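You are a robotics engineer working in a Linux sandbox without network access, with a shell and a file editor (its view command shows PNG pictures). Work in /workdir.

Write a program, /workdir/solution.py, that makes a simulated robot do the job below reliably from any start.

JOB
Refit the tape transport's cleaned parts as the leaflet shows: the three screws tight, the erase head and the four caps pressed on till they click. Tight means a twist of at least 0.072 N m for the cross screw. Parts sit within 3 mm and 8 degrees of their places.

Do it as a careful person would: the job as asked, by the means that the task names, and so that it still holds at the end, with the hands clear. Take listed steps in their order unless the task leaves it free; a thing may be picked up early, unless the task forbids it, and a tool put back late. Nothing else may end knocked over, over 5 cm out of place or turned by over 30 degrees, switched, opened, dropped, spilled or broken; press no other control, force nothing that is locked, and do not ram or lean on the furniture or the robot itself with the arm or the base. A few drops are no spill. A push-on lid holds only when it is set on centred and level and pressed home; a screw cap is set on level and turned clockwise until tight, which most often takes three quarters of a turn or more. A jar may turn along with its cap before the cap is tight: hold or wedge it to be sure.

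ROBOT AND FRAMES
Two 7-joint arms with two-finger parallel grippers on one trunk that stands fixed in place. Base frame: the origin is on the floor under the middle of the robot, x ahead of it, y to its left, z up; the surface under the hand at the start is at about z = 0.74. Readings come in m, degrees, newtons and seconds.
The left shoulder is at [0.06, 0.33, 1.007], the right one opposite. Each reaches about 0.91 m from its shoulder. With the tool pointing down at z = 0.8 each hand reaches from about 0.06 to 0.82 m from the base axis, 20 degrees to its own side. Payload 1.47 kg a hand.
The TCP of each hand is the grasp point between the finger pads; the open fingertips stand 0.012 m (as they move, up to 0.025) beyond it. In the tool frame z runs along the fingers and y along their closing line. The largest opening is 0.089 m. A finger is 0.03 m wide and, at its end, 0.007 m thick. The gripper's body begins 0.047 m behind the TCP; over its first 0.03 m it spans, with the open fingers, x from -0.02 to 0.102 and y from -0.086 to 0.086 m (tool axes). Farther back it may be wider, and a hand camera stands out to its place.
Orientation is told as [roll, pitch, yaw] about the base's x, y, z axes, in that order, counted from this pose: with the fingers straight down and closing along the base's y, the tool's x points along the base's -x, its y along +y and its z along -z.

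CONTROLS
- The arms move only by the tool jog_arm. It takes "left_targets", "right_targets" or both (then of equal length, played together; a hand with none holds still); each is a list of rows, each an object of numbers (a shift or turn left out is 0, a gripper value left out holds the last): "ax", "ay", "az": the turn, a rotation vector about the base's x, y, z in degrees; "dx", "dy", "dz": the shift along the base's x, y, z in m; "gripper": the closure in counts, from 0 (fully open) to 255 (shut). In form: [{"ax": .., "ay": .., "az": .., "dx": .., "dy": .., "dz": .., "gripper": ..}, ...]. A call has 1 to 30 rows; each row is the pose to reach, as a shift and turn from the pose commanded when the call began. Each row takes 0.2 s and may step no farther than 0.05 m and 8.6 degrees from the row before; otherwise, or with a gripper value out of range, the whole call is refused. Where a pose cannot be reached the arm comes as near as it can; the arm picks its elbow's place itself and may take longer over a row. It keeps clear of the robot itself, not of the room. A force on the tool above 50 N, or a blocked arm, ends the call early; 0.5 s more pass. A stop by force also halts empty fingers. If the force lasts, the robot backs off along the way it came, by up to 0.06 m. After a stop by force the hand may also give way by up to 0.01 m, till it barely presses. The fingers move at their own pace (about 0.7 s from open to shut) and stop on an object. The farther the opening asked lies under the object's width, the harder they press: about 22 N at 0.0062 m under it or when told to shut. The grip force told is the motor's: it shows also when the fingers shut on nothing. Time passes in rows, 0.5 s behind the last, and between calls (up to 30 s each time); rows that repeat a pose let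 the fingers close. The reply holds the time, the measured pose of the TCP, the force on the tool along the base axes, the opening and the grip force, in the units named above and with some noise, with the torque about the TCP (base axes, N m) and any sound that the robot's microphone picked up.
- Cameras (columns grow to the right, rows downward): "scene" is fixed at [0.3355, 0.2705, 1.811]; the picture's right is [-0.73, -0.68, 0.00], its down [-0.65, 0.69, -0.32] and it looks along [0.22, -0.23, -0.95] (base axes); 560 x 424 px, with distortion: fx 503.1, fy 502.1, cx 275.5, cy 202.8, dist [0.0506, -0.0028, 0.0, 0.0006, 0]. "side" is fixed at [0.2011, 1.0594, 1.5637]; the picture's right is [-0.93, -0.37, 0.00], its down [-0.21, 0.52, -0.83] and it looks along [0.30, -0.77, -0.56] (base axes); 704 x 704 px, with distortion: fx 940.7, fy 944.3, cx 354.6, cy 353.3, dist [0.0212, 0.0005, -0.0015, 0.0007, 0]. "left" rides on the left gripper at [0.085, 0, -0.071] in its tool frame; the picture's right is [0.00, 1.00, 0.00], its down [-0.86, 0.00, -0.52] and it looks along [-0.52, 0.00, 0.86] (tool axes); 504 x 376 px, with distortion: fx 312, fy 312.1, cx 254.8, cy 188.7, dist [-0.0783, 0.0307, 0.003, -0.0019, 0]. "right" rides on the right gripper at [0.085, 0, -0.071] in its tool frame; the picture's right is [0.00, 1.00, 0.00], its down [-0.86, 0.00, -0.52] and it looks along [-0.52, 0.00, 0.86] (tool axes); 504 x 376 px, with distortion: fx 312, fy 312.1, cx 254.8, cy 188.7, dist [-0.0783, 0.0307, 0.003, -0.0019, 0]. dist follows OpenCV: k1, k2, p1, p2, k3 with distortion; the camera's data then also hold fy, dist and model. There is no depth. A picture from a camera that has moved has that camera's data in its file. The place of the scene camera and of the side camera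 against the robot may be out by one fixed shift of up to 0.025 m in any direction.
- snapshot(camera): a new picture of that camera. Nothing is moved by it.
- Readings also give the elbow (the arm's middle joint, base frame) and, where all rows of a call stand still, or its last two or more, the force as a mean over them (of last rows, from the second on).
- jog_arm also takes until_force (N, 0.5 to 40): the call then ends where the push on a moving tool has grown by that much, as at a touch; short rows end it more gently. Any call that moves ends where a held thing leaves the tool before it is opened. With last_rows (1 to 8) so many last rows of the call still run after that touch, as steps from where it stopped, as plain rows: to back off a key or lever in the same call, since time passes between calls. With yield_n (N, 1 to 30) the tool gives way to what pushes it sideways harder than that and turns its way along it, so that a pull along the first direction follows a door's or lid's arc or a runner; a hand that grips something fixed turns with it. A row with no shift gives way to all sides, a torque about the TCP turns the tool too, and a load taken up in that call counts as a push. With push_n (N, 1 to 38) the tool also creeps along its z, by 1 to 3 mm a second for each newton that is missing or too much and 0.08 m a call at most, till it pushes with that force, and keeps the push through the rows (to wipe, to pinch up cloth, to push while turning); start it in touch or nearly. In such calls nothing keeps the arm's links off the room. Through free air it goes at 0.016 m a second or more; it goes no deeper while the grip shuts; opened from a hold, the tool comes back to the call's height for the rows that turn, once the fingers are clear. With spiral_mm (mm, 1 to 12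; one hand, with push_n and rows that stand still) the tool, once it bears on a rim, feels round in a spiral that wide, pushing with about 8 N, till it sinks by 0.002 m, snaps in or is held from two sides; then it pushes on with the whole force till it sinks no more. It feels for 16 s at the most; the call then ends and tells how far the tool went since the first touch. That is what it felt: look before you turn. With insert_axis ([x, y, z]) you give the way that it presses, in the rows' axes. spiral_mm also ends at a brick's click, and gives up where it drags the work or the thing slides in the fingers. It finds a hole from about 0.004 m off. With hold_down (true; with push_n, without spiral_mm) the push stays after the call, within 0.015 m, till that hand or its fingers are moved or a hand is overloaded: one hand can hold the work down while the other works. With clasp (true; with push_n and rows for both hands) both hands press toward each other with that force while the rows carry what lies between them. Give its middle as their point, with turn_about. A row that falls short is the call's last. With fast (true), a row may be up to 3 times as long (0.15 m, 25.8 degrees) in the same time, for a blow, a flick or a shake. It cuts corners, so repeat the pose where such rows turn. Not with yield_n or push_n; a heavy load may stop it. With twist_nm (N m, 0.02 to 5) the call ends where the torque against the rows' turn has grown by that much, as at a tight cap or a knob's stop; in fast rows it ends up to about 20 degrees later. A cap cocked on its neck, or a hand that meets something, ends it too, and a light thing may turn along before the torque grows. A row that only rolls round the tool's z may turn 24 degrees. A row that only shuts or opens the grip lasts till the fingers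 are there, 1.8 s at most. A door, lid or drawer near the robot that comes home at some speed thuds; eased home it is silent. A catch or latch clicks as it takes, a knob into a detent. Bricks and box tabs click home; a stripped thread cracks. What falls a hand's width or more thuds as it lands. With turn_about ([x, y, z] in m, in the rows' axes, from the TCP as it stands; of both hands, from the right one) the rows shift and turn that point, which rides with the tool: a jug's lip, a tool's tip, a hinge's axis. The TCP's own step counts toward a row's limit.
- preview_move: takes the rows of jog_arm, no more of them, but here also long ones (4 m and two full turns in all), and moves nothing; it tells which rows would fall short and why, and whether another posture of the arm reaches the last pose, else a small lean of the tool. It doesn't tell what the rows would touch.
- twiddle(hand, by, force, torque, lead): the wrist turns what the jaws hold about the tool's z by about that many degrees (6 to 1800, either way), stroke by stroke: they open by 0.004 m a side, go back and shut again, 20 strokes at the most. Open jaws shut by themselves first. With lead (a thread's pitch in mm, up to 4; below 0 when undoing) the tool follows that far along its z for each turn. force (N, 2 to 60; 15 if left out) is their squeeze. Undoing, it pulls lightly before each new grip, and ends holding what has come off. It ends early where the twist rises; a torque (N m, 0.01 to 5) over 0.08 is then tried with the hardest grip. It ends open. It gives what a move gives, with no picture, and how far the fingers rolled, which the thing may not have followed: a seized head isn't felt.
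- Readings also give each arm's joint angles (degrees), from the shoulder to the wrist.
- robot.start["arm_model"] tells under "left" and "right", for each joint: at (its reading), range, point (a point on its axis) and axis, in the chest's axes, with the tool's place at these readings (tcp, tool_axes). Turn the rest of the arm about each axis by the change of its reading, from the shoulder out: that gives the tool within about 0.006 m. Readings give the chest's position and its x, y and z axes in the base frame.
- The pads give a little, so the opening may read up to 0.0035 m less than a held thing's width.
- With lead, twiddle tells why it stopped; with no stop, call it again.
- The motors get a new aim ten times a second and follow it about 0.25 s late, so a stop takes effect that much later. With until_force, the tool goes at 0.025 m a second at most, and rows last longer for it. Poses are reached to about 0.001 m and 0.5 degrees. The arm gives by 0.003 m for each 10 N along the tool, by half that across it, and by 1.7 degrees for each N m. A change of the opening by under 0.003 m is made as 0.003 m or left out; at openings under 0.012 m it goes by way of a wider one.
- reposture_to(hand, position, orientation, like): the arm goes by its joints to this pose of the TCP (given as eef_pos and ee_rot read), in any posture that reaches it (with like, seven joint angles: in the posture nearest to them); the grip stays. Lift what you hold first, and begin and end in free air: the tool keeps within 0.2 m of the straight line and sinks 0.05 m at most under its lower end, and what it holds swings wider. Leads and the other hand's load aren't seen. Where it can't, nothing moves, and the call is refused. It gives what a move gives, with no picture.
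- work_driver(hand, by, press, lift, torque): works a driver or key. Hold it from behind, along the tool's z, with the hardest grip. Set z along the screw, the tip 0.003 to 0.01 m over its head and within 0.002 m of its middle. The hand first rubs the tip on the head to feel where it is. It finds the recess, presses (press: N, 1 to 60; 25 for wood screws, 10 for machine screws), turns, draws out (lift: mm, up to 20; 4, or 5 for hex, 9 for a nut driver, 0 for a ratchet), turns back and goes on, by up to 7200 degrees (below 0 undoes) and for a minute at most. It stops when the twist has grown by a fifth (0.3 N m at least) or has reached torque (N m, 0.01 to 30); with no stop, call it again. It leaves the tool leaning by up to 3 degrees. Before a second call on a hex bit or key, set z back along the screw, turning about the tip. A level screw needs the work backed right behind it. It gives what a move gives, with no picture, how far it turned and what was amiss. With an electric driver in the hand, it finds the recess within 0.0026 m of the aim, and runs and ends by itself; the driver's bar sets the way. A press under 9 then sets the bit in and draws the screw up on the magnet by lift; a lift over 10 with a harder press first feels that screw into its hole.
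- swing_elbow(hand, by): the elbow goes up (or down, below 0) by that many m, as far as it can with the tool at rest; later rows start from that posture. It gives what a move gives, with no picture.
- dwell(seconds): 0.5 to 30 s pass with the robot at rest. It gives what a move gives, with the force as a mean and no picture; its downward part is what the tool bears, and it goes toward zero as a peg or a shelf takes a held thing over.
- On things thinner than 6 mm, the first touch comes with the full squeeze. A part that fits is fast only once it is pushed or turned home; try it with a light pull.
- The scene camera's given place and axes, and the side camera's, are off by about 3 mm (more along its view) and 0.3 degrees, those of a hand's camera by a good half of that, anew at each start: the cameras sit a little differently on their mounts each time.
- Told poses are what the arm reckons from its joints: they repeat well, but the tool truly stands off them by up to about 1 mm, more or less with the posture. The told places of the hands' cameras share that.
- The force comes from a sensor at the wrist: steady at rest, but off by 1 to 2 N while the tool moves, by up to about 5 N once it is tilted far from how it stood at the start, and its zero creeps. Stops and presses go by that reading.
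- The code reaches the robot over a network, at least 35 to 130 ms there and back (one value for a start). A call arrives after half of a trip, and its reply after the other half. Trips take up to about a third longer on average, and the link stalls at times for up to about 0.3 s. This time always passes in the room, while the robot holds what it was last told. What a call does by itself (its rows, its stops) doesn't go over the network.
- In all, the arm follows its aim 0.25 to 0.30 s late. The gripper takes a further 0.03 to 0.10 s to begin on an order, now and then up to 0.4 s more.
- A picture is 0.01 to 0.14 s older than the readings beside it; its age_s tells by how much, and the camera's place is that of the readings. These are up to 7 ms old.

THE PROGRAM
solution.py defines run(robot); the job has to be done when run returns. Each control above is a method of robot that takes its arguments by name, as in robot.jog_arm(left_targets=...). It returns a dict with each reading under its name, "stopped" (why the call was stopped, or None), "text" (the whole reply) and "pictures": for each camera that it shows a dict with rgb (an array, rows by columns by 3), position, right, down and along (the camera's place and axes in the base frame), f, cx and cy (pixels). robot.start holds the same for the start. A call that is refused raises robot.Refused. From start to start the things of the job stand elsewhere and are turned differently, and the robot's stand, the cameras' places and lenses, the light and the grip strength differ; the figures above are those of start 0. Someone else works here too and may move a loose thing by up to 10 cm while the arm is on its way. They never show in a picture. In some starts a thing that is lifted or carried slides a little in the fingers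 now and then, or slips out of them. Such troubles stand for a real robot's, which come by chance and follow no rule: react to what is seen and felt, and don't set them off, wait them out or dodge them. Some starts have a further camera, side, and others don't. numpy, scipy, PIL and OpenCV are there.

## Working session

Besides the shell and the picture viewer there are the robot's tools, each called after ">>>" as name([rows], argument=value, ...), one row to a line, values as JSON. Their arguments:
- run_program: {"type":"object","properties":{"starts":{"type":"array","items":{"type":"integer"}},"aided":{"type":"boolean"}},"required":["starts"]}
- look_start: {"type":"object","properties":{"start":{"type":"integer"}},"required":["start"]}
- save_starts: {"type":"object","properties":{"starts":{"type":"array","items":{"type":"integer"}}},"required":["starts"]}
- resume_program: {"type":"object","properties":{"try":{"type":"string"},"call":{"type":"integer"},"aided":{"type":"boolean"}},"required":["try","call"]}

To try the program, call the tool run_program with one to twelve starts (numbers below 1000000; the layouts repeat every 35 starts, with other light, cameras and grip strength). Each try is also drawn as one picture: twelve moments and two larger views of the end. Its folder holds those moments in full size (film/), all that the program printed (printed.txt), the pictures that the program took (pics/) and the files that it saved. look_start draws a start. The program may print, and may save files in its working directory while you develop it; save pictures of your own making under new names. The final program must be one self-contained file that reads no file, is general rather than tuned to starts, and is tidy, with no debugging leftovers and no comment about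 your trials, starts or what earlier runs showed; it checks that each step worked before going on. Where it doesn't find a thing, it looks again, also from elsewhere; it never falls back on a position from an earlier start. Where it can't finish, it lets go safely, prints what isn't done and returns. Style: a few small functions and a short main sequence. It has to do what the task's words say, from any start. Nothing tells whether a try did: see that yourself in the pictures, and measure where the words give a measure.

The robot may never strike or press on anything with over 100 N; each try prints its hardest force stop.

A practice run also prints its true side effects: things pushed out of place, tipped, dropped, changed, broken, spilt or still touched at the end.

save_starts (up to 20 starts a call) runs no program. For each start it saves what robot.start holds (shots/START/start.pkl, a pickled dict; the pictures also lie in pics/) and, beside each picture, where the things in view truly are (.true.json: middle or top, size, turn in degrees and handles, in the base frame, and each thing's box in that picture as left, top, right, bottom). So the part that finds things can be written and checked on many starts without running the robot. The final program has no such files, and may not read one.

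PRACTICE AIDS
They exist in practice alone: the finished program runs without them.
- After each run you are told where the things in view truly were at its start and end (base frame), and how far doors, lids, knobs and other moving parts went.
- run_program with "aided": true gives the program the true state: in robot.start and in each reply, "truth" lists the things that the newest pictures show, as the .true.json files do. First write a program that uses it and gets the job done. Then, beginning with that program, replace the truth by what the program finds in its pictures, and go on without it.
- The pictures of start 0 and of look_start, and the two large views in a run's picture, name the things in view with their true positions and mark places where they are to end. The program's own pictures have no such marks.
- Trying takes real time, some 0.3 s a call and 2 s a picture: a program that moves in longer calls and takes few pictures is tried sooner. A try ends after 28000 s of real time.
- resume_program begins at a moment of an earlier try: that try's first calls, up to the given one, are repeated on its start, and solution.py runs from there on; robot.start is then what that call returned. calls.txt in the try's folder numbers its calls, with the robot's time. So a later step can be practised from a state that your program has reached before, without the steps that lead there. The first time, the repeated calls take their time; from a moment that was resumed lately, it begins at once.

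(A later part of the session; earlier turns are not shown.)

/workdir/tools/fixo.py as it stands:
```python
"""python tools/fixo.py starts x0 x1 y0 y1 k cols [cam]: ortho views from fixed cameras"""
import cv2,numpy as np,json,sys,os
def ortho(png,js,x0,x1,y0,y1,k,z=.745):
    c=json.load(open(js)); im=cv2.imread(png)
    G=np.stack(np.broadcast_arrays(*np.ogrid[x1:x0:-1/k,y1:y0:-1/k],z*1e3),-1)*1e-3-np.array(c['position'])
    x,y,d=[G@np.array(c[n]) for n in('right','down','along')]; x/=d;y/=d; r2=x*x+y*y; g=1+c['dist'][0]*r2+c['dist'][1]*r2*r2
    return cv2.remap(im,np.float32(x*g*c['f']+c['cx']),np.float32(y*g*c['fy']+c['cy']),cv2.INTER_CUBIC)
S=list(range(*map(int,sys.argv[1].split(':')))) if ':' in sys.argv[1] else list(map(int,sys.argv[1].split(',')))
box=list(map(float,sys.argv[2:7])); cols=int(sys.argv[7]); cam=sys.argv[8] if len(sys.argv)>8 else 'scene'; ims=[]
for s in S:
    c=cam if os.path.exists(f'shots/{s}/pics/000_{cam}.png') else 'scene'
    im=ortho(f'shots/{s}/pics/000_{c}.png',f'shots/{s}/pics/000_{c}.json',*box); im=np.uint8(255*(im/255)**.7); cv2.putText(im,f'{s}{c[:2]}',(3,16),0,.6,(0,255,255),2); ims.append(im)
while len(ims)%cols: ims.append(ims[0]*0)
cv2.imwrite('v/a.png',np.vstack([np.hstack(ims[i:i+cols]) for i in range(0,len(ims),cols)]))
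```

View /workdir/v/a.png

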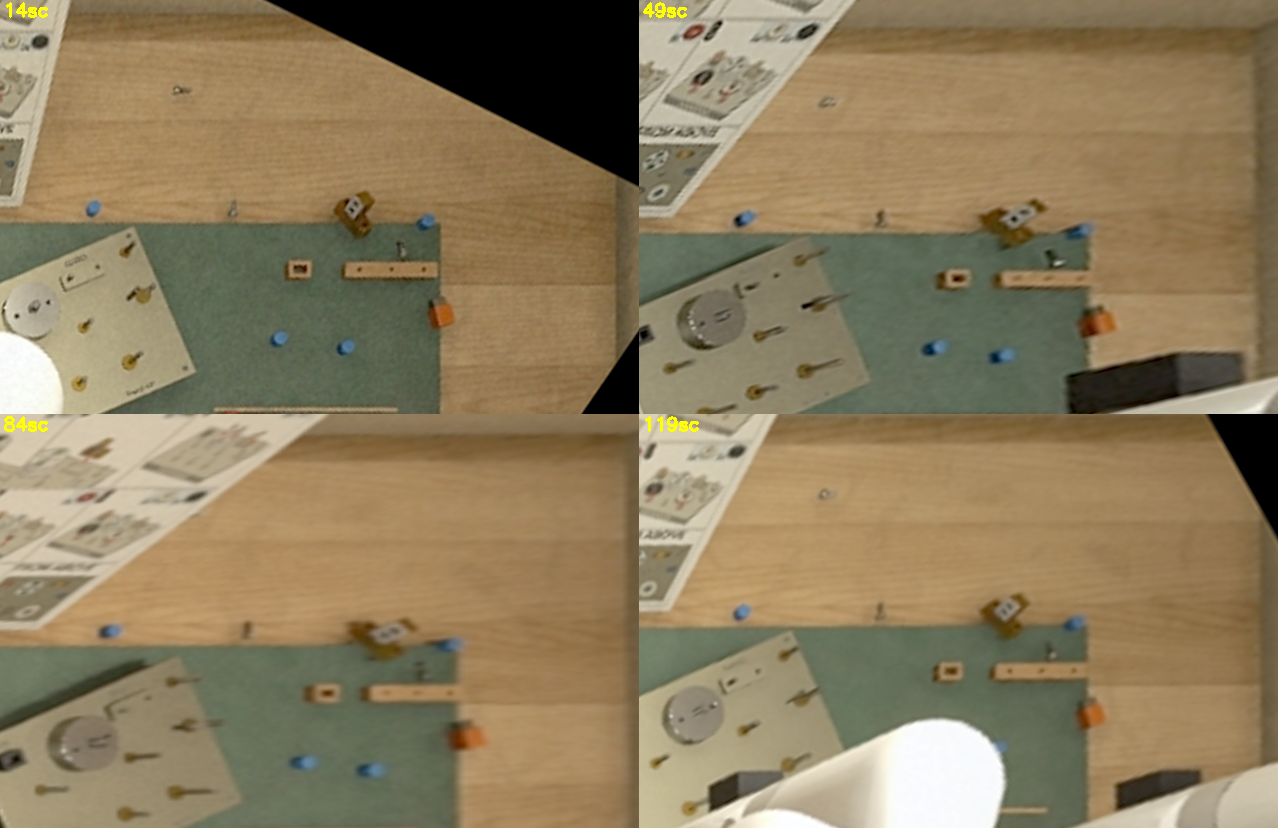

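```bash
cd /workdir; python tools/fixo.py 0:18 740 1010 -660 30 0.72 3; cp v/a.png v/b.png;  python tools/fixo.py 18:35 740 1010 -660 30 0.72 3
```

```text
(no output)
```

View /workdir/v/b.png

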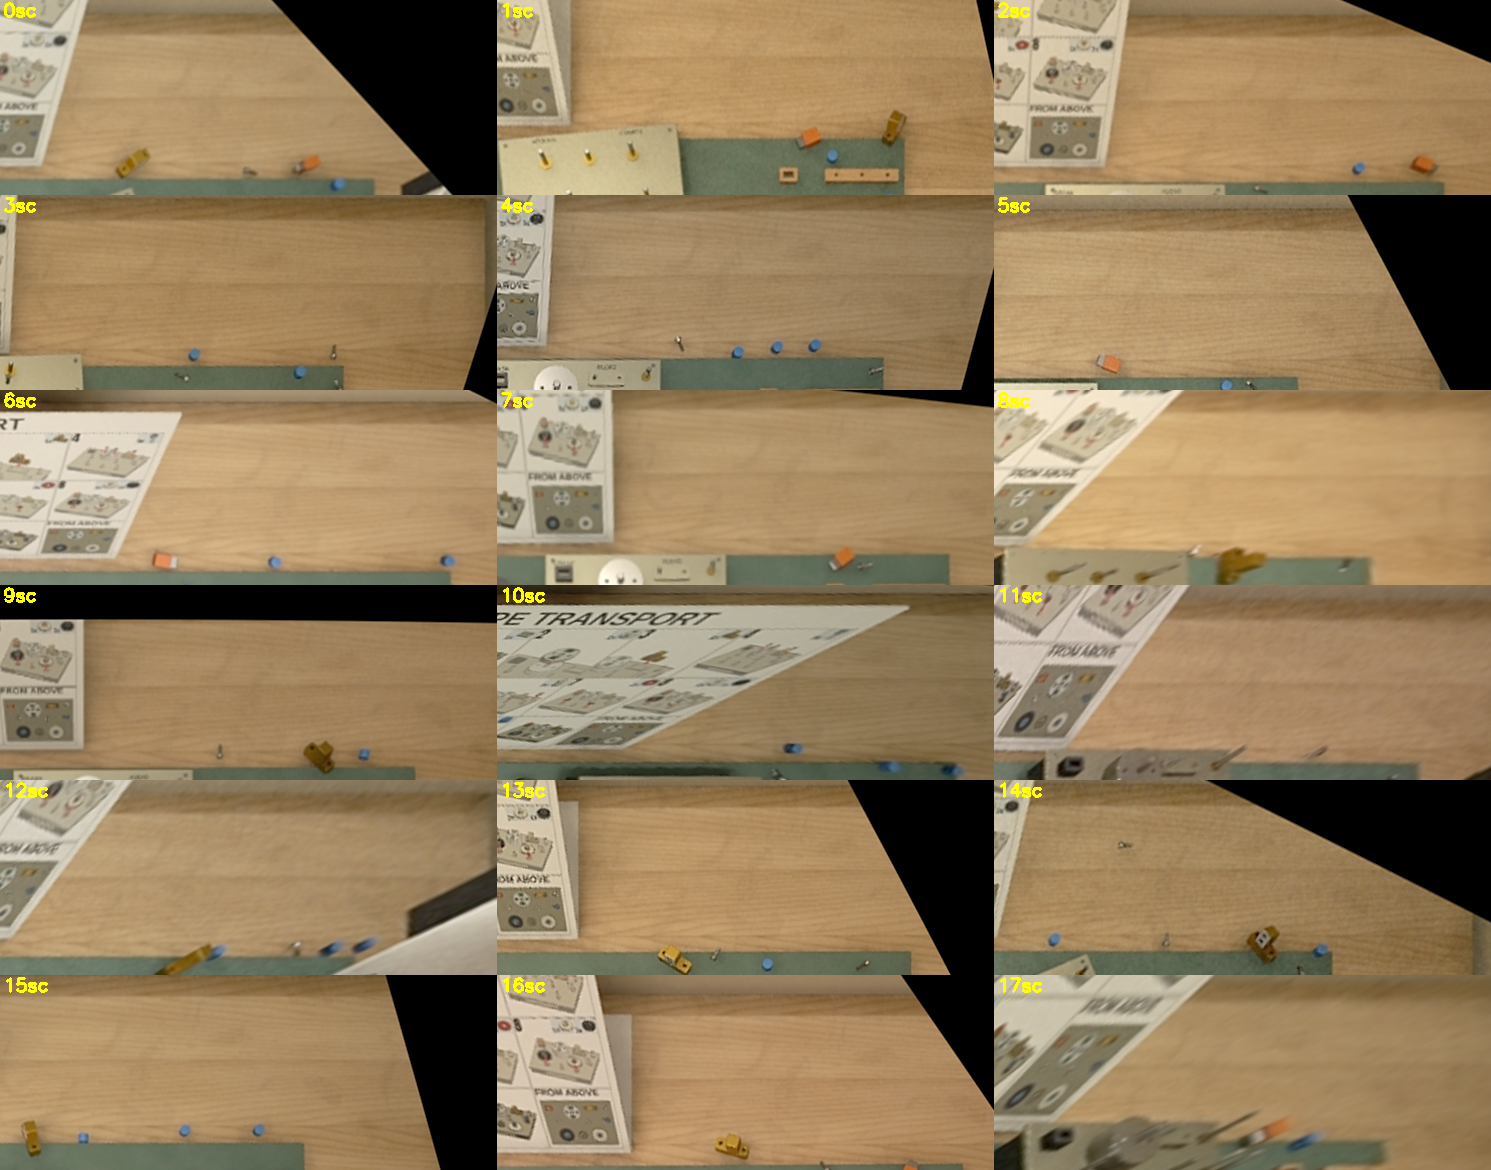

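View /workdir/v/a.png

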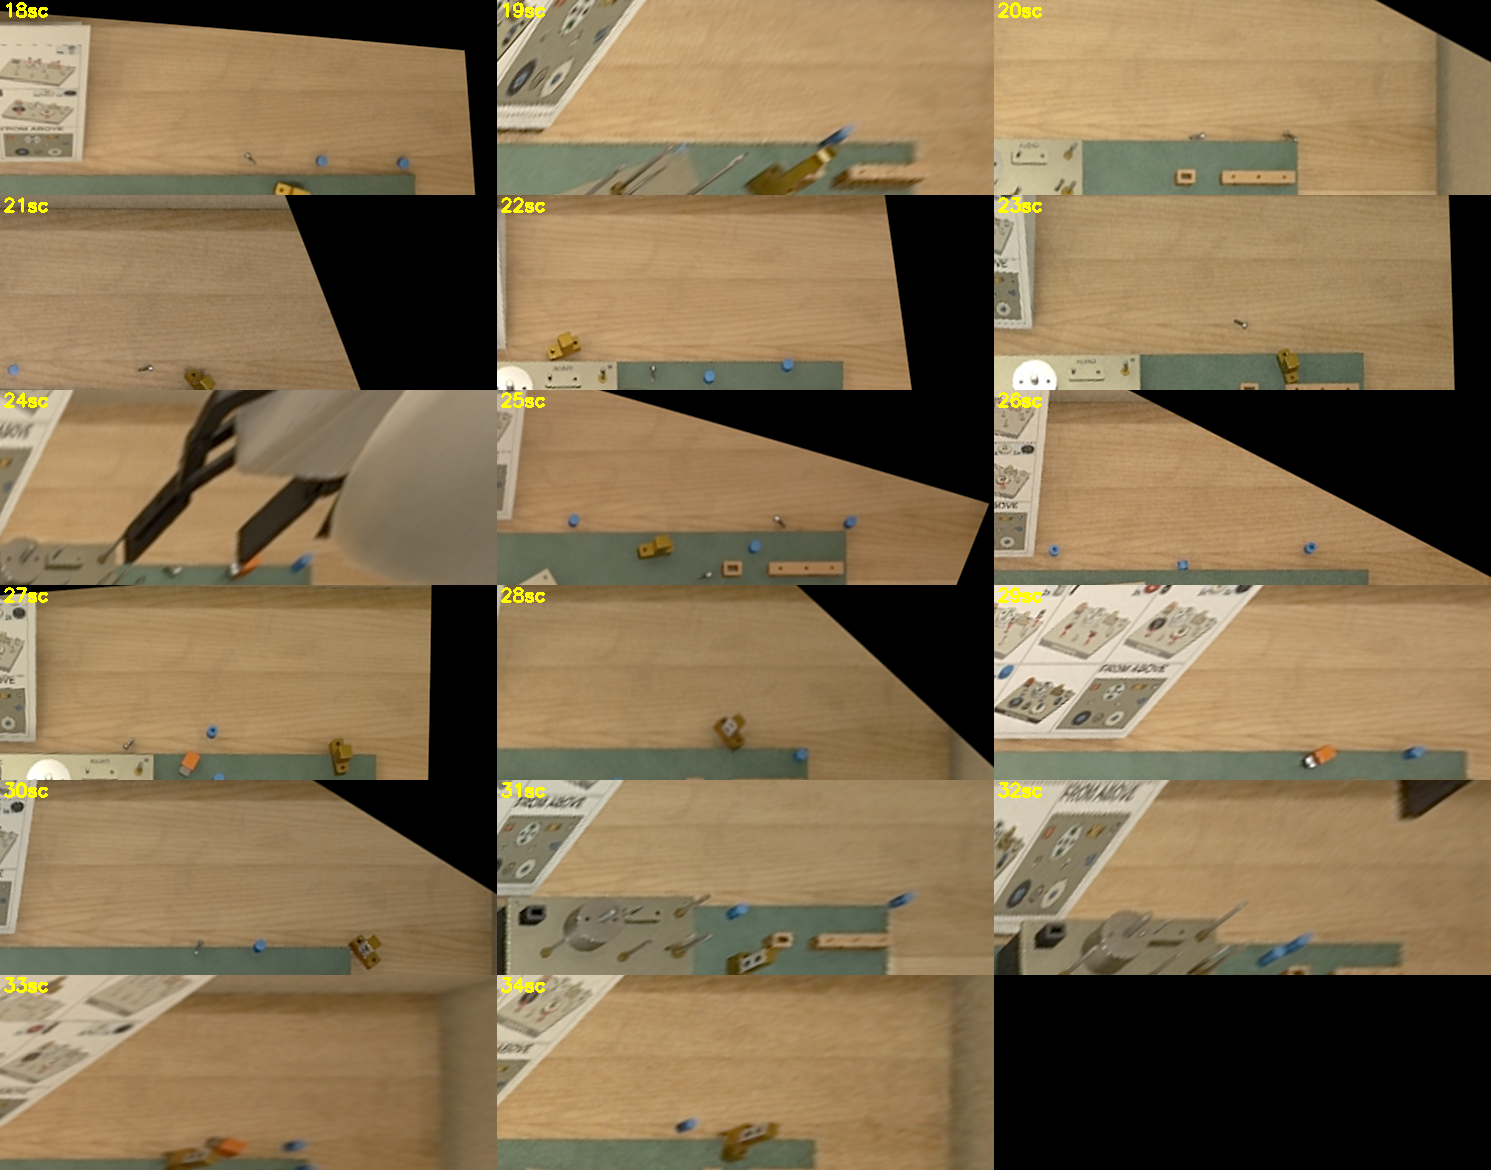

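```bash
cd /workdir; K=1.1 python tools/omos.py 29 24 2 380 900 -620 620; grep -n "stock\|mounts" runs/029_start24/log.txt | cut -c1-250
```

```text
4:   14.1 #8    mounts [[-2.3, 0.7, 1.6, -0.0, 0.1, 0.0], [-0.9, -0.6, -2.9, 0.0, 0.0, -0.0]] mat [623.2, 39.7, 747.9, -0.0, -0.0, -0.0]
6:   56.5 #46    stock v 2 chassis [662.9, 40.1, 779.5, 0.1, -0.1, -89.9] missing [] cpu 84
36:  207.9 #127    stock v 20 chassis [606.9, 64.2, 779.6, 0.1, -0.0, -77.0] missing [] cpu 39
78:  419.8 #226    stock v 38 chassis [597.4, 74.1, 779.1, 0.1, 0.0, -75.0] missing [] cpu 31
169:  726.4 #399     stock v 73 chassis [597.6, 74.2, 779.5, 0.0, -0.1, -75.0] missing ['guide roller'] cpu 30
179:  857.0 #468     stock v 93 chassis [597.5, 74.1, 779.5, 0.1, -0.1, -75.0] missing ['guide roller', 'screw'] cpu 28
```

View /workdir/v/a.png

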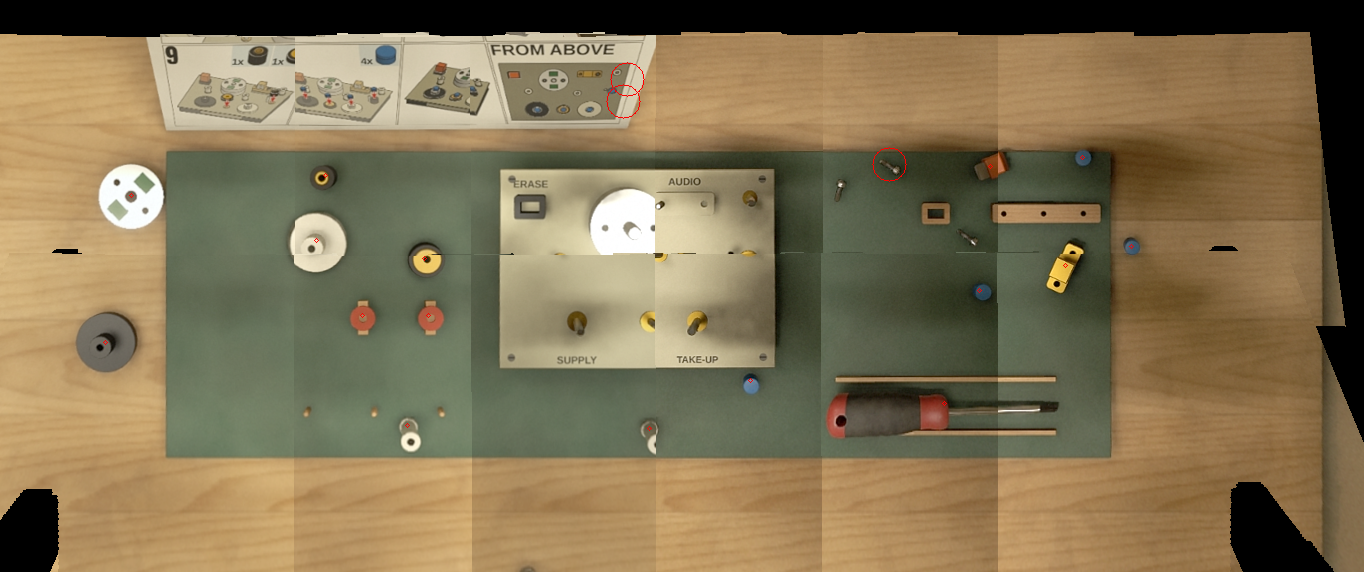

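```bash
cd /workdir; sed -n 6,112p runs/029_start24/log.txt | cut -c1-230 | grep -v "swing\|^.\{16\}fit " | head -100
```

```text
   56.5 #46    stock v 2 chassis [662.9, 40.1, 779.5, 0.1, -0.1, -89.9] missing [] cpu 84
   56.5 #46    -> None cpu 85
   56.5 #46   choose_worker .
   56.5 #46    -> (L, [-65.0, 35.0, 0.0]) 
   56.5 #46   drag . [-65.0, 35.0, 0.0]
   56.5 #46    clear_way . [-65.0, 35.0, 0.0]
   56.5 #46     inspect . retaining cap [553.7, -62.0, 753.3]
   64.8 #52      -> <retaining cap [553.8, -61.4, 747.9, 0.0, -0.0, -7.3] [0.31, 2.97, 1.0]> 
   64.8 #52     plan . <retaining cap [553.8, -61.4, 747.9, 0.0, -0.0, -7.3] [0.31, 2.97, 1.0]> ([440.0, 0.0, 740.1, 0.0, 0.0, 0.0], [440.0, 0.0, 751.0, 180.0, 0.0, 0.0], [434.5, 0.0, 746.9, -0.0, 90.0, 0.0], [437.3, -4.7, 746.9, 
   64.8 #52      -> (R, [553.8, -61.4, 775.4, 180.0, -0.0, 7.7], <retaining cap [-0.0, 0.0, 27.5, 180.0, 0.0, 180.0] []>, 0.0137, 0.0227, [600.0, -200.0, 747.9, 0.0, 0.0, 0.0]) cpu 9
   64.8 #52     pick <retaining cap [553.8, -61.4, 747.9, 0.0, -0.0, -7.3] [0.31, 2.97, 1.0]> R [553.8, -61.4, 775.4, 180.0, -0.0, 7.7] <retaining cap [-0.0, 0.0, 27.5, 180.0, 0.0, 180.0] []> 0.0137 0.0227
   88.0 #55      . R jog_ 10 {'until_force': 5} [553.7, -61.4, 779.3] F[0.2, 0.5, -0.1] T[-0.08, 0.02, 0.0] w22.9/0.0 
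   90.0 #56      . R jog_ 6 {'until_force': 3} [553.9, -61.4, 774.9] F[-0.2, 0.3, -0.1] T[-0.04, -0.04, 0.0] w22.9/0.1 
   92.1 #57      . R jog_ 2 {} [553.9, -61.3, 775.0] F[0.0, 0.4, -0.2] T[-0.05, -0.01, 0.0] w13.6/27.8 
   93.7 #58     lay_down R [600.0, -200.0, 747.9, 0.0, 0.0, -165.0]
  101.3 #61      . R jog_ 10 {'until_force': 4} [599.8, -199.5, 774.1] F[0.0, 0.2, 0.2] T[-0.03, -0.03, 0.0] w13.6/28.2 stopped in row 10 (right hand): FORCE
  103.4 #62      . R jog_ 2 {} [599.7, -199.4, 774.1] F[-0.2, 0.2, 0.1] T[-0.03, -0.03, 0.0] w18.9/0.1 
  104.8 #63     inspect . guide roller [510.7, 30.0, 758.7]
  114.3 #68      . R jog_ 2 {} [498.4, 78.2, 804.8] F[0.2, 0.7, 0.0] T[-0.08, 0.02, -0.04] w88.7/0.1 
  126.8 #76    fit CHASSIS v[18, 19] moved [-0.1, 0.4, -0.2, -0.0, 0.0, 0.0] agree 0.54 n1970
  131.7 #78    . R swin 0 {'by': 0.2} [693.6, 43.6, 850.3] F[-0.2, 0.5, 0.1] T[-0.07, -0.04, -0.03] w69.8/0.1 right hand out of reach, approached as far as the arm can: row 1
  135.7 #80    . R swin 0 {'by': 0.2} [709.9, 66.0, 849.7] F[-0.2, 0.2, -0.2] T[-0.02, -0.04, -0.01] w69.8/0.1 right hand out of reach, approached as far as the arm can: row 1
  140.3 #82    . R jog_ 12 {'until_force': 5} [709.7, 66.1, 805.2] F[-0.2, 0.3, -0.1] T[-0.04, -0.04, -0.02] w69.8/0.0 
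  141.7 #83    . R jog_ 2 {} [710.4, 65.4, 805.9] F[2.1, -0.4, 0.1] T[-0.04, -0.01, 0.25] w58.0/27.4 
  147.2 #84    . R jog_ 20 {'until_force': 38} [654.4, 91.6, 806.9] F[14.3, -6.3, -0.1] T[-0.2, -0.27, 0.32] w58.0/27.9 
  149.0 #85    . R jog_ 5 {'until_force': 38} [646.7, 97.3, 806.8] F[14.2, -11.2, -0.1] T[-0.12, -0.14, 0.6] w58.0/27.9 
  152.9 #87    . R jog_ 2 {} [646.7, 98.4, 806.5] F[-0.1, 0.4, -0.1] T[-0.06, -0.02, -0.02] w69.8/0.0 
  154.5 #88    survey .
  207.9 #127    stock v 20 chassis [606.9, 64.2, 779.6, 0.1, -0.0, -77.0] missing [] cpu 39
  207.9 #127    -> None cpu 41
  207.9 #127   clear_way . [-9.0, 10.9, -0.0]
  207.9 #127    inspect . idler wheel [663.5, 234.5, 753.7]
  247.4 #133     -> <idler wheel [663.5, 234.3, 747.6, -0.0, -0.0, -9.3] [0.6, 2.52, 1.0]> 
  247.4 #133    plan . <idler wheel [663.5, 234.3, 747.6, -0.0, -0.0, -9.3] [0.6, 2.52, 1.0]> ([440.0, 0.0, 740.0, 0.0, 0.0, 0.0], [440.0, 200.0, 740.0, 0.0, 0.0, 0.0], [600.0, -150.0, 747.9, 0.0, 0.0, 0.0], [670.0, 260.0, 747.9, 
  247.4 #133     -> (L, [665.7, 235.8, 775.0, 180.0, 7.5, 35.7], <idler wheel [0.9, 0.0, 27.5, 180.0, -7.5, 180.0] []>, 0.032, 0.041, [440.0, 0.0, 740.0, 0.0, 0.0, 0.0]) 
  247.4 #133    pick <idler wheel [663.5, 234.3, 747.6, -0.0, -0.0, -9.3] [0.6, 2.52, 1.0]> L [665.7, 235.8, 775.0, 180.0, 7.5, 35.7] <idler wheel [0.9, 0.0, 27.5, 180.0, -7.5, 180.0] []> 0.032 0.041
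  259.3 #136     . L jog_ 10 {'until_force': 5} [665.7, 236.0, 779.0] F[-0.3, 0.0, -0.1] T[-0.01, -0.03, 0.01] w41.2/0.0 
  261.3 #137     . L jog_ 6 {'until_force': 3} [665.6, 236.0, 774.3] F[0.0, -0.3, -0.1] T[0.03, 0.02, 0.01] w41.2/0.0 
  262.7 #138     . L jog_ 2 {} [665.7, 236.2, 774.6] F[-0.1, 0.4, 0.1] T[0.03, 0.01, 0.0] w31.3/28.0 
  264.3 #139    lay_down L [440.0, 0.0, 740.0, 0.0, 0.0, 135.0]
  275.0 #143     . L jog_ 10 {'until_force': 4} [442.3, -2.0, 766.8] F[-0.2, 0.0, 0.2] T[0.02, -0.01, -0.01] w31.3/28.4 stopped in row 10 (left hand): FORCE
  276.4 #144     . L jog_ 2 {} [442.3, -2.0, 766.8] F[-0.1, -0.2, -0.1] T[0.03, -0.01, 0.0] w36.3/0.1 
  277.8 #145    inspect . guide roller [529.8, -67.3, 758.8]
  286.2 #151     -> <guide roller [529.6, -67.2, 747.6, 0.0, -0.0, 155.0] [0.48, 1.6, 1.0]> 
  286.2 #151    plan . <guide roller [529.6, -67.2, 747.6, 0.0, -0.0, 155.0] [0.48, 1.6, 1.0]> ([440.0, -60.0, 740.1, 0.0, 0.0, 0.0], [429.0, -60.0, 748.0, -0.0, 90.0, 0.0], [434.5, -69.5, 748.0, -60.0, 90.0, 0.0], [445.5, -69.5, 
  286.2 #151     -> (R, [525.5, -68.6, 778.3, -180.0, 7.5, 20.0], <guide roller [5.4, 0.0, 8.1, 0.0, 7.5, 0.0] []>, 0.016, 0.025, [600.0, -150.0, 747.9, 0.0, 0.0, 0.0]) cpu 12
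  286.2 #151    pick <guide roller [529.6, -67.2, 747.6, 0.0, -0.0, 155.0] [0.48, 1.6, 1.0]> R [525.5, -68.6, 778.3, -180.0, 7.5, 20.0] <guide roller [5.4, 0.0, 8.1, 0.0, 7.5, 0.0] []> 0.016 0.025
  309.6 #156     . R swin 0 {'by': 0.2} [537.3, -258.8, 921.6] F[0.0, 0.3, -0.7] T[-0.05, -0.01, 0.0] w24.5/0.1 right hand out of reach, approached as far as the arm can: row 1
  312.4 #158     . R swin 0 {'by': 0.2} [524.9, -68.3, 814.4] F[0.0, 0.3, -0.8] T[-0.05, 0.01, 0.0] w24.5/0.0 right hand out of reach, approached as far as the arm can: row 1
  316.6 #160     . R jog_ 10 {'until_force': 5} [525.4, -67.8, 782.8] F[0.1, 0.4, -0.8] T[-0.06, 0.01, 0.0] w24.5/0.1 
  318.6 #161     . R jog_ 6 {'until_force': 3} [524.8, -68.6, 777.4] F[0.0, 0.2, -0.7] T[-0.04, 0.01, 0.01] w24.5/0.0 
  320.7 #162     . R jog_ 2 {} [524.9, -68.5, 777.7] F[0.2, 0.3, -0.2] T[-0.04, 0.02, 0.01] w15.2/27.8 
  322.3 #163    lay_down R [600.0, -150.0, 769.9, 180.0, 0.0, 15.0]
  325.7 #165     . R swin 0 {'by': 0.2} [594.4, -151.3, 824.6] F[-0.1, 0.4, -0.8] T[-0.07, -0.01, 0.01] w15.2/27.7 right hand out of reach, approached as far as the arm can: row 1
  330.0 #167     . R jog_ 10 {'until_force': 4} [594.5, -151.0, 777.6] F[0.2, 0.7, -0.2] T[-0.09, 0.01, 0.01] w15.2/27.6 stopped in row 10 (right hand): FORCE
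  331.4 #168     . R jog_ 2 {} [594.5, -151.0, 777.6] F[0.2, 0.6, -0.6] T[-0.09, 0.04, 0.01] w20.1/0.0 
  336.3 #171   . R swin 0 {'by': 0.2} [617.1, -67.3, 850.0] F[-0.1, 0.5, -0.8] T[-0.07, -0.03, -0.01] w88.7/0.1 right hand out of reach, approached as far as the arm can: row 1
  340.3 #173   . R swin 0 {'by': 0.2} [647.1, 44.9, 849.8] F[0.0, 0.5, -0.5] T[-0.04, -0.03, -0.02] w88.7/0.1 right hand out of reach, approached as far as the arm can: row 1
  345.3 #178   fit CHASSIS v[36, 37] moved [-0.1, 0.2, -0.2, -0.0, 0.0, 0.1] agree 0.59 n1789
  353.5 #181   . R jog_ 12 {'until_force': 5} [647.9, 98.8, 805.2] F[0.0, 0.5, -0.3] T[-0.07, -0.01, -0.02] w69.8/0.1 
  354.9 #182   . R jog_ 2 {} [648.3, 98.2, 805.7] F[2.6, -0.7, -0.5] T[0.22, 0.23, 0.4] w58.0/27.6 
  357.7 #183   . R jog_ 5 {'until_force': 38} [648.2, 98.4, 805.4] F[11.1, -10.2, -0.5] T[0.01, -0.01, 0.39] w58.0/28.0 
  359.5 #184   . R jog_ 5 {'until_force': 38} [638.2, 110.3, 805.4] F[10.1, -9.5, -0.7] T[-0.28, -0.22, 0.27] w58.0/28.0 
  362.1 #186   . R jog_ 2 {} [637.6, 110.9, 805.4] F[0.1, 0.6, -0.7] T[-0.07, -0.01, -0.01] w70.1/0.1 
  363.7 #187   survey .
  419.8 #226    stock v 38 chassis [597.4, 74.1, 779.1, 0.1, 0.0, -75.0] missing [] cpu 31
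  419.8 #226    -> None cpu 33
  419.8 #226   -> None cpu 108
  419.8 #226   locate . head drum
  419.8 #226    inspect . head drum [721.9, 500.6, 746.0]
  458.1 #232     -> <head drum [721.7, 500.7, 739.4, 0.0, -0.0, -134.6] [0.64, 2.47, 1.0]> 
  458.1 #232    -> <head drum [721.7, 500.7, 739.4, 0.0, -0.0, -134.6] [0.64, 2.47, 1.0]> 
  458.1 #232   plan . <head drum [721.7, 500.7, 739.4, 0.0, -0.0, -134.6] [0.64, 2.47, 1.0]> (head drum) 0
  458.1 #232    -> (L, [718.1, 506.8, 761.8, 180.0, -0.0, -59.6], <head drum [7.0, 0.0, 22.3, 180.0, 0.0, -105.0] []>, 0.0575, 0.0665, head drum) 
  458.1 #232   pick <head drum [721.7, 500.7, 739.4, 0.0, -0.0, -134.6] [0.64, 2.47, 1.0]> L [718.1, 506.8, 761.8, 180.0, -0.0, -59.6] <head drum [7.0, 0.0, 22.3, 180.0, 0.0, -105.0] []> 0.0575 0.0665
  469.1 #236    . L jog_ 10 {'until_force': 5} [718.4, 506.8, 765.5] F[0.2, -0.5, -0.1] T[0.05, 0.03, 0.01] w66.7/0.1 
  471.1 #237    . L jog_ 6 {'until_force': 3} [718.6, 506.9, 761.0] F[0.0, -0.3, -0.3] T[0.04, 0.0, 0.01] w66.7/0.0 
  472.7 #238    . L jog_ 2 {} [718.5, 506.8, 761.8] F[-0.7, -0.4, 2.2] T[0.0, 0.03, 0.0] w57.7/27.6 
  474.2 #239   insert L head drum [0.0, 0.0, 0.0, 0.0, 0.0, 180.0]
  481.1 #243    feel_in L [626.0, 104.0, 816.9, -179.8, 1.0, 0.3] head drum
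  489.6 #247     . L jog_ 15 {'until_force': 6} [626.7, 103.7, 817.8] F[-0.1, -0.2, 0.0] T[0.03, -0.01, 0.01] w57.7/27.6 stopped in row 15 (left hand): FORCE
  489.6 #247     probe [ 0.0008 -0.0003  0.001 ]
  490.9 #248    . L jog_ 2 {} [626.2, 104.1, 817.8] F[0.1, -0.3, -0.1] T[0.04, 0.01, 0.01] w63.2/0.2 
  492.3 #249   misfit . head drum 0.8
  492.3 #249    sight_seat . head drum
  497.4 #253     . L jog_ 2 {} [620.4, 57.5, 847.4] F[-0.1, 0.1, -0.2] T[0.0, -0.04, 0.01] w88.7/0.1 
  498.8 #255     fit CHASSIS v[53, 54] moved [0.1, -0.0, 0.1, -0.0, 0.0, -0.1] agree 0.51 n1672
  498.8 #255     fit head drum v[53, 54] moved [0.4, -0.2, 0.3, 0.1, -0.3, 0.1] agree 0.54 n637
  498.8 #255     -> [633.2, 103.7, 795.5, 0.3, -0.0, -75.0] 
  498.8 #255    height 0.3171920519414173 aside 0.5015896687835255
  498.8 #255   locate . audio head
  498.8 #255    inspect . audio head [658.3, -348.0, 763.9]
  512.4 #263     . R jog_ 2 {} [678.0, -303.6, 810.0] F[-0.1, -0.1, -0.7] T[-0.03, -0.05, 0.01] w88.7/0.0 
  513.8 #265     -> <audio head [658.3, -347.9, 747.9, -0.0, 0.0, -24.7] [0.53, 1.85, 1.0]> 
  513.8 #265    -> <audio head [658.3, -347.9, 747.9, -0.0, 0.0, -24.7] [0.53, 1.85, 1.0]> 
  513.8 #265   plan . <audio head [658.3, -347.9, 747.9, -0.0, 0.0, -24.7] [0.53, 1.85, 1.0]> (audio head) 0
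```

```bash
cd /workdir; K=1.1 python tools/omos.py 29 24 73 330 900 -620 620; sed -n 113,185p runs/029_start24/log.txt | cut -c1-200 | grep -v "swin\|^.\{16\}fit " | head -70
```

```text
  513.8 #265    -> (R, [658.9, -348.1, 786.4, 180.0, 15.0, -24.7], <audio head [9.4, -0.0, 37.4, 180.0, 15.0, 0.0] []>, 0.0155, 0.0245, audio head) 
  513.8 #265   pick <audio head [658.3, -347.9, 747.9, -0.0, 0.0, -24.7] [0.53, 1.85, 1.0]> R [658.9, -348.1, 786.4, 180.0, 15.0, -24.7] <audio head [9.4, -0.0, 37.4, 180.0, 15.0, 0.0] []> 0.0155 0.02
  523.4 #268    . R jog_ 10 {'until_force': 5} [658.8, -347.2, 790.3] F[0.0, 0.5, -0.3] T[-0.07, 0.0, 0.01] w24.8/0.0 
  525.3 #269    . R jog_ 6 {'until_force': 3} [658.5, -347.1, 785.9] F[-0.1, 0.5, -0.5] T[-0.07, 0.0, 0.02] w24.8/0.0 
  526.7 #270    . R jog_ 2 {} [658.5, -347.1, 785.7] F[-0.2, 0.6, -0.5] T[-0.07, -0.02, 0.01] w16.1/28.0 
  528.2 #271   insert R audio head [0.0, 0.0, 0.0, 0.0, 0.0, 0.0]
  535.1 #275    feel_in R [665.9, 43.2, 823.3, -180.0, 15.9, -74.9] audio head
  546.5 #282     . R jog_ 10 {'until_force': 4} [665.3, 42.7, 824.0] F[-0.5, -1.0, 2.8] T[-0.17, 0.01, -0.02] w16.1/27.9 
  546.5 #282     probe [-0.0002 -0.0004  0.0007]
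  549.0 #284    . R jog_ 2 {} [664.9, 42.7, 824.0] F[-0.1, 0.4, -0.5] T[-0.04, -0.01, 0.0] w21.1/0.0 
  550.3 #285   misfit . audio head 0.8
  550.3 #285    sight_seat . audio head
  557.2 #290     . R jog_ 2 {} [653.2, 90.8, 848.1] F[0.5, 0.3, -0.2] T[-0.04, 0.02, -0.02] w88.7/0.0 
  558.5 #292     fit CHASSIS v[58, 59] moved [-0.2, -0.2, 0.1, -0.0, -0.0, 0.1] agree 0.58 n1533
  558.5 #292     fit audio head v[58, 59] moved [-0.1, 0.2, -0.2, 0.1, -0.3, 0.8] agree 0.59 n615
  558.5 #292     -> [665.7, 43.4, 785.2, 0.4, -0.1, -74.1] 
  558.5 #292    height -0.23222064485994842 aside 0.475714080923191
  558.5 #292   locate . screw
  558.5 #292    inspect . screw [818.8, 51.9, 743.3]
  572.3 #300     . L jog_ 2 {} [791.0, -1.3, 803.5] F[0.0, -0.1, -1.1] T[0.03, -0.08, 0.01] w88.7/0.2 
  573.6 #302    inspect . screw [836.9, 56.4, 749.4]
  588.8 #310     . R jog_ 2 {} [776.9, 59.0, 810.0] F[-0.2, 0.3, -0.5] T[0.0, -0.05, -0.02] w88.7/0.2 
  590.9 #312    inspect . screw [749.4, -187.8, 751.1]
  601.4 #319     -> <screw [754.2, -179.4, 749.9, 0.0, -82.5, 56.7] [0.39, 1.68, 1.0]> 
  601.4 #319    -> <screw [754.2, -179.4, 749.9, 0.0, -82.5, 56.7] [0.39, 1.68, 1.0]> cpu 4
  601.4 #319   plan . <screw [754.2, -179.4, 749.9, 0.0, -82.5, 56.7] [0.39, 1.68, 1.0]> (audio head's screw) 0
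  601.4 #319    -> (R, [739.5, -201.9, 774.5, -180.0, -52.5, 56.7], <screw [-3.1, 0.0, 36.2, 180.0, -30.0, 180.0] []>, 0.0084, 0.0174, audio head's screw) 
  601.4 #319   pick <screw [754.2, -179.4, 749.9, 0.0, -82.5, 56.7] [0.39, 1.68, 1.0]> R [739.5, -201.9, 774.5, -180.0, -52.5, 56.7] <screw [-3.1, 0.0, 36.2, 180.0, -30.0, 180.0] []> 0.0084 0.0174
  610.9 #323    . R jog_ 10 {'until_force': 5} [739.3, -202.0, 778.3] F[-0.2, 0.3, -0.2] T[-0.02, -0.03, -0.04] w17.7/0.0 
  612.9 #324    . R jog_ 6 {'until_force': 3} [739.0, -202.1, 775.0] F[-0.9, 0.2, 2.4] T[-0.01, -0.03, -0.04] w17.7/0.1 
  614.4 #325    . R jog_ 2 {} [739.2, -202.4, 775.0] F[-1.9, -0.3, 2.8] T[0.0, -0.04, -0.06] w8.7/27.8 
  616.0 #326   insert R audio head's screw [0.0, 0.0, 0.0, 0.0, 0.0, 180.0]
  626.2 #331    feel_in R [675.4, 8.2, 816.3, -179.6, 28.7, -74.4] audio head's screw
  630.7 #333     . R jog_ 10 {'until_force': 2.5} [674.8, 8.4, 818.7] F[-0.2, 0.2, -0.2] T[-0.01, -0.02, -0.02] w8.7/28.7 
  630.7 #333     probe [-0.0003  0.0002  0.0023]
  632.1 #334    . R jog_ 2 {} [674.8, 8.4, 818.7] F[-0.2, 0.2, -0.2] T[-0.02, -0.02, -0.02] w13.9/0.0 
  633.5 #335   misfit . audio head's screw 0.8
  633.5 #335    sight_seat . audio head's screw
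  643.9 #342     fit CHASSIS v[67, 68] moved [0.1, -0.2, -0.0, -0.0, 0.0, 0.1] agree 0.60 n1310
  643.9 #342     fit screw v[67, 68] moved [0.3, -0.3, -0.5, -1.1, -0.0, 0.0] agree 0.52 n140
  643.9 #342     -> [670.5, 27.8, 784.7, 0.1, -1.1, -74.2] 
  643.9 #342    height -0.5460484077870476 aside 0.2777245204367645
  643.9 #342   locate . screw
  643.9 #342    inspect . screw [374.0, 144.0, 745.3]
  653.4 #349    inspect . screw [850.0, 58.0, 745.3]
  668.4 #358    survey .
  726.4 #399     stock v 73 chassis [597.6, 74.2, 779.5, 0.0, -0.1, -75.0] missing ['guide roller'] cpu 30
  726.4 #399     -> None cpu 31
  726.4 #399    inspect . screw [355.4, 142.1, 743.3]
  766.9 #406    inspect . screw [815.2, 52.4, 749.4]
  776.0 #411     . L jog_ 2 {} [788.4, 0.8, 810.9] F[0.1, -0.3, -0.3] T[0.03, -0.04, 0.04] w88.7/0.1 
  777.5 #413    inspect . screw [796.0, 56.0, 745.3]
  783.8 #417     . L jog_ 2 {} [741.6, 76.9, 806.1] F[0.3, 0.0, -0.7] T[0.01, -0.03, 0.03] w88.7/0.1 
  786.0 #419    inspect . screw [840.0, 56.0, 745.3]
  803.4 #427     . R jog_ 2 {} [780.5, 58.4, 806.2] F[-0.3, -0.2, -0.4] T[0.05, -0.07, 0.0] w88.7/0.0 
  805.5 #429    survey .
  857.0 #468     stock v 93 chassis [597.5, 74.1, 779.5, 0.1, -0.1, -75.0] missing ['guide roller', 'screw'] cpu 28
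  857.0 #468     -> None cpu 29
  857.0 #468    inspect . screw [820.7, 50.5, 749.4]
  896.4 #475    inspect . screw [796.0, 56.0, 745.3]
  904.2 #479     . L jog_ 2 {} [740.6, 78.3, 805.6] F[0.6, 0.2, -0.6] T[0.0, 0.01, 0.02] w88.7/0.0 
  905.5 #481    inspect . screw [846.0, 56.0, 745.3]
  919.9 #489     . R jog_ 2 {} [783.6, 56.2, 835.0] F[0.1, 0.1, -0.1] T[0.0, 0.0, 0.01] w88.7/0.0 
```

View /workdir/v/a.png

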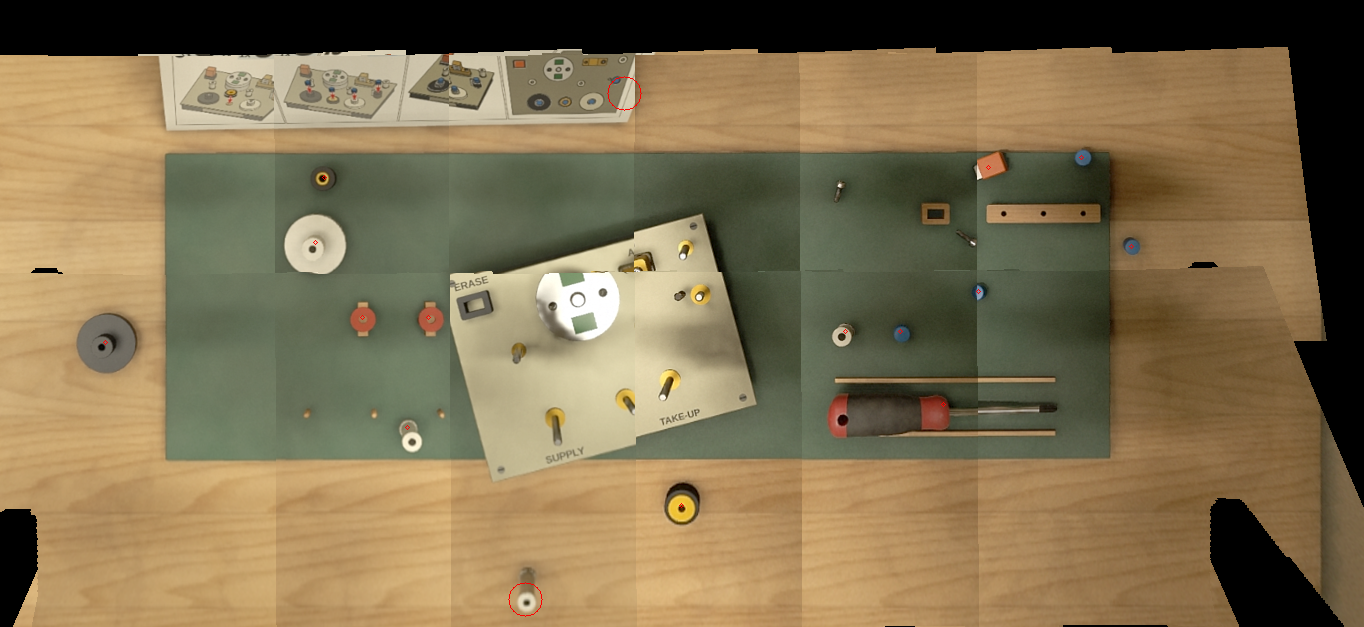

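```bash
cd /workdir; for s in 28 10 25; do echo == $s; grep -n "tighten \|gauge\| touch \[\| end \[\|twist_nm\|work \|!!" runs/029_start$s/log.txt | cut -c1-210 | sed 's/stopped in row/row/; s/the commanded pose.*//' | head -60; done
```

```text
== 28
106:  310.0 #161   tighten L left drum screw
107:  310.0 #161    gauge L
121:  331.8 #175     touch [-0.5869 -1.1038 -1.86  ]
122:  338.1 #176     . L jog_ 23 {'push_n': 10, 'twist_nm': 0.12} [621.8, 17.4, 991.6] F[-1.1, -0.5, 8.2] T[-0.26, 0.24, 0.02] w33.3/27.9 
123:  338.1 #176     end [-0.366  -1.6837 -3.5581] rolled 189.88240182770227
132:  359.7 #189     touch [-0.9998 -1.2417 -2.5798]
133:  365.1 #190     . L jog_ 23 {'push_n': 10, 'twist_nm': 0.12} [621.7, 17.7, 991.2] F[-0.7, 0.2, 9.7] T[-0.12, 0.12, 0.01] w33.3/27.1 
134:  365.1 #190     end [-0.8678 -1.0326 -3.8802] rolled 190.09536683419864
143:  384.2 #201     touch [-0.7204 -1.1151 -2.8958]
144:  389.8 #202     . L jog_ 23 {'push_n': 10, 'twist_nm': 0.12} [621.9, 17.6, 990.8] F[-1.9, 1.0, 9.3] T[-0.07, 0.33, 0.02] w33.3/27.8 
145:  389.8 #202     end [-0.5154 -1.6815 -4.2907] rolled 189.9923590788383
154:  408.4 #213     touch [ 0.1562  0.2516 -1.4113]
155:  413.7 #214     . L jog_ 23 {'push_n': 10, 'twist_nm': 0.12} [622.2, 17.8, 993.3] F[-2.0, 0.8, 9.1] T[-0.02, 0.26, 0.02] w33.3/27.7 
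156:  413.7 #214     end [-1.3815 -1.3929 -1.9037] rolled 190.31878166342972
165:  435.4 #227     touch [-0.8339 -1.352  -4.0911]
166:  440.8 #228     . L jog_ 23 {'push_n': 10, 'twist_nm': 0.12} [621.9, 18.2, 989.7] F[-2.6, 0.9, 8.8] T[-0.09, 0.41, 0.01] w33.3/28.0 
167:  440.8 #228     end [-0.2858 -0.3214 -5.5937] rolled 190.1104726811459
176:  462.7 #241     touch [-0.4294 -1.5816 -4.2279]
177:  468.0 #242     . L jog_ 23 {'push_n': 10, 'twist_nm': 0.12} [622.4, 18.6, 989.5] F[-0.8, -0.3, 8.7] T[-0.21, 0.16, 0.01] w33.3/28.1 
178:  468.0 #242     end [-0.9611 -0.8337 -5.7213] rolled 190.32242723563581
187:  489.8 #255     touch [-0.642  -0.9174 -2.962 ]
188:  495.1 #256     . L jog_ 23 {'push_n': 10, 'twist_nm': 0.12} [622.3, 18.5, 991.1] F[-2.5, 0.5, 9.4] T[-0.11, 0.4, 0.02] w33.3/27.7 
189:  495.1 #256     end [ 0.494  -0.6527 -4.2633] rolled 190.1709781491
198:  515.0 #268     touch [ 1.3101  0.0091 -1.4148]
199:  520.4 #269     . L jog_ 23 {'push_n': 10, 'twist_nm': 0.12} [621.2, 17.3, 993.4] F[-1.7, 1.1, 9.0] T[-0.02, 0.25, 0.02] w33.3/28.0 
200:  520.4 #269     end [-1.5769 -1.679  -1.9169] rolled 190.27766671158565
209:  539.6 #280     touch [-0.4268 -1.2803 -3.3304]
210:  542.7 #281     . L jog_ 23 {'push_n': 10, 'twist_nm': 0.12} [624.2, 19.1, 990.2] F[-0.6, 0.4, 0.9] T[-0.06, 0.0, 0.01] w33.3/27.4 row 11 (left hand): the torque grew by the amount asked; the co
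211:  542.7 #281     end [ 1.5881 -1.3891 -5.0186] rolled 83.01457305704176
265:  675.9 #348     !! TimeUp  Traceback (most recent call last):
== 10
152:  418.0 #220    !! Trouble the fingers did not find the screw 
162:  436.5 #233    !! OutOfReach no hand can get at the screw 
236:  704.3 #368   tighten R audio head's screw
237:  704.3 #368    gauge R
251:  728.8 #383     touch [ 0.415  -1.3145 -2.1213]
252:  734.1 #384     . R jog_ 23 {'push_n': 10, 'twist_nm': 0.12} [717.0, -226.0, 981.9] F[-1.4, -0.3, 9.5] T[-0.03, 0.34, 0.01] w29.6/23.1 
253:  734.1 #384     end [-0.3147 -1.7835 -3.306 ] rolled 189.46488778629714
262:  753.5 #395     touch [ 0.406  -1.3115 -3.0165]
263:  758.9 #396     . R jog_ 23 {'push_n': 10, 'twist_nm': 0.12} [717.7, -225.1, 981.6] F[-1.4, -0.3, 9.7] T[-0.2, 0.24, -0.01] w29.6/23.0 
264:  758.9 #396     end [-0.2353 -0.6479 -3.4106] rolled 190.17076297365023
273:  781.4 #409     touch [ 0.2486 -1.3272 -2.7794]
274:  786.8 #410     . R jog_ 23 {'push_n': 10, 'twist_nm': 0.12} [717.4, -226.4, 980.9] F[-1.9, -0.8, 8.9] T[-0.3, 0.22, -0.01] w29.6/23.2 
275:  786.8 #410     end [-0.6359 -2.631  -4.1673] rolled 190.2145106052029
284:  809.7 #423     touch [ 0.2023 -0.7861 -2.5625]
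285:  815.2 #424     . R jog_ 23 {'push_n': 10, 'twist_nm': 0.12} [717.2, -226.5, 980.5] F[-2.1, -0.5, 10.3] T[-0.15, 0.29, 0.0] w29.6/22.8 
286:  815.2 #424     end [-0.5365 -2.2396 -4.5489] rolled 190.43251760140515
287:  815.2 #424     !! TimeUp  Traceback (most recent call last):
== 25
98:  283.2 #146    !! Trouble the fingers met something beside the screw 
178:  486.2 #254    !! Trouble the fingers met something beside the screw 
268:  705.9 #381   tighten L audio head's screw
269:  705.9 #381    gauge L
283:  730.3 #397     touch [-0.5969 -1.772  -1.9733]
284:  735.6 #398     . L jog_ 23 {'push_n': 10, 'twist_nm': 0.12} [630.7, 70.0, 982.3] F[-1.6, -0.8, 9.5] T[-0.16, 0.33, 0.01] w29.3/24.9 
285:  735.6 #398     end [ 2.0294 -1.6327 -3.0817] rolled 190.15052581820777
294:  756.5 #411     touch [ 0.2026  0.0781 -0.8817]
295:  761.8 #412     . L jog_ 23 {'push_n': 10, 'twist_nm': 0.12} [630.1, 70.8, 982.0] F[-2.4, 1.4, 9.9] T[0.19, 0.46, 0.01] w29.3/24.8 
296:  761.8 #412     end [ 0.2893 -1.1586 -3.3806] rolled 190.32879233669692
305:  785.0 #426     touch [-0.4721 -1.9208 -2.5958]
306:  790.3 #427     . L jog_ 23 {'push_n': 10, 'twist_nm': 0.12} [630.4, 71.0, 981.5] F[-1.9, -0.4, 9.4] T[-0.05, 0.34, -0.01] w29.3/25.0 
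307:  790.3 #427     end [-0.015   0.1095 -3.9001] rolled 189.8487548018881
316:  813.5 #441     touch [-0.3237 -1.3325 -1.9272]
317:  819.2 #442     . L jog_ 23 {'push_n': 10, 'twist_nm': 0.12} [629.1, 69.7, 983.4] F[-3.0, -0.2, 8.4] T[-0.05, 0.52, 0.03] w29.5/25.3 
318:  819.2 #442     end [-3.7247 -1.1153 -2.0108] rolled 190.2438052881592
319:  819.2 #442     !! TimeUp  Traceback (most recent call last):
```

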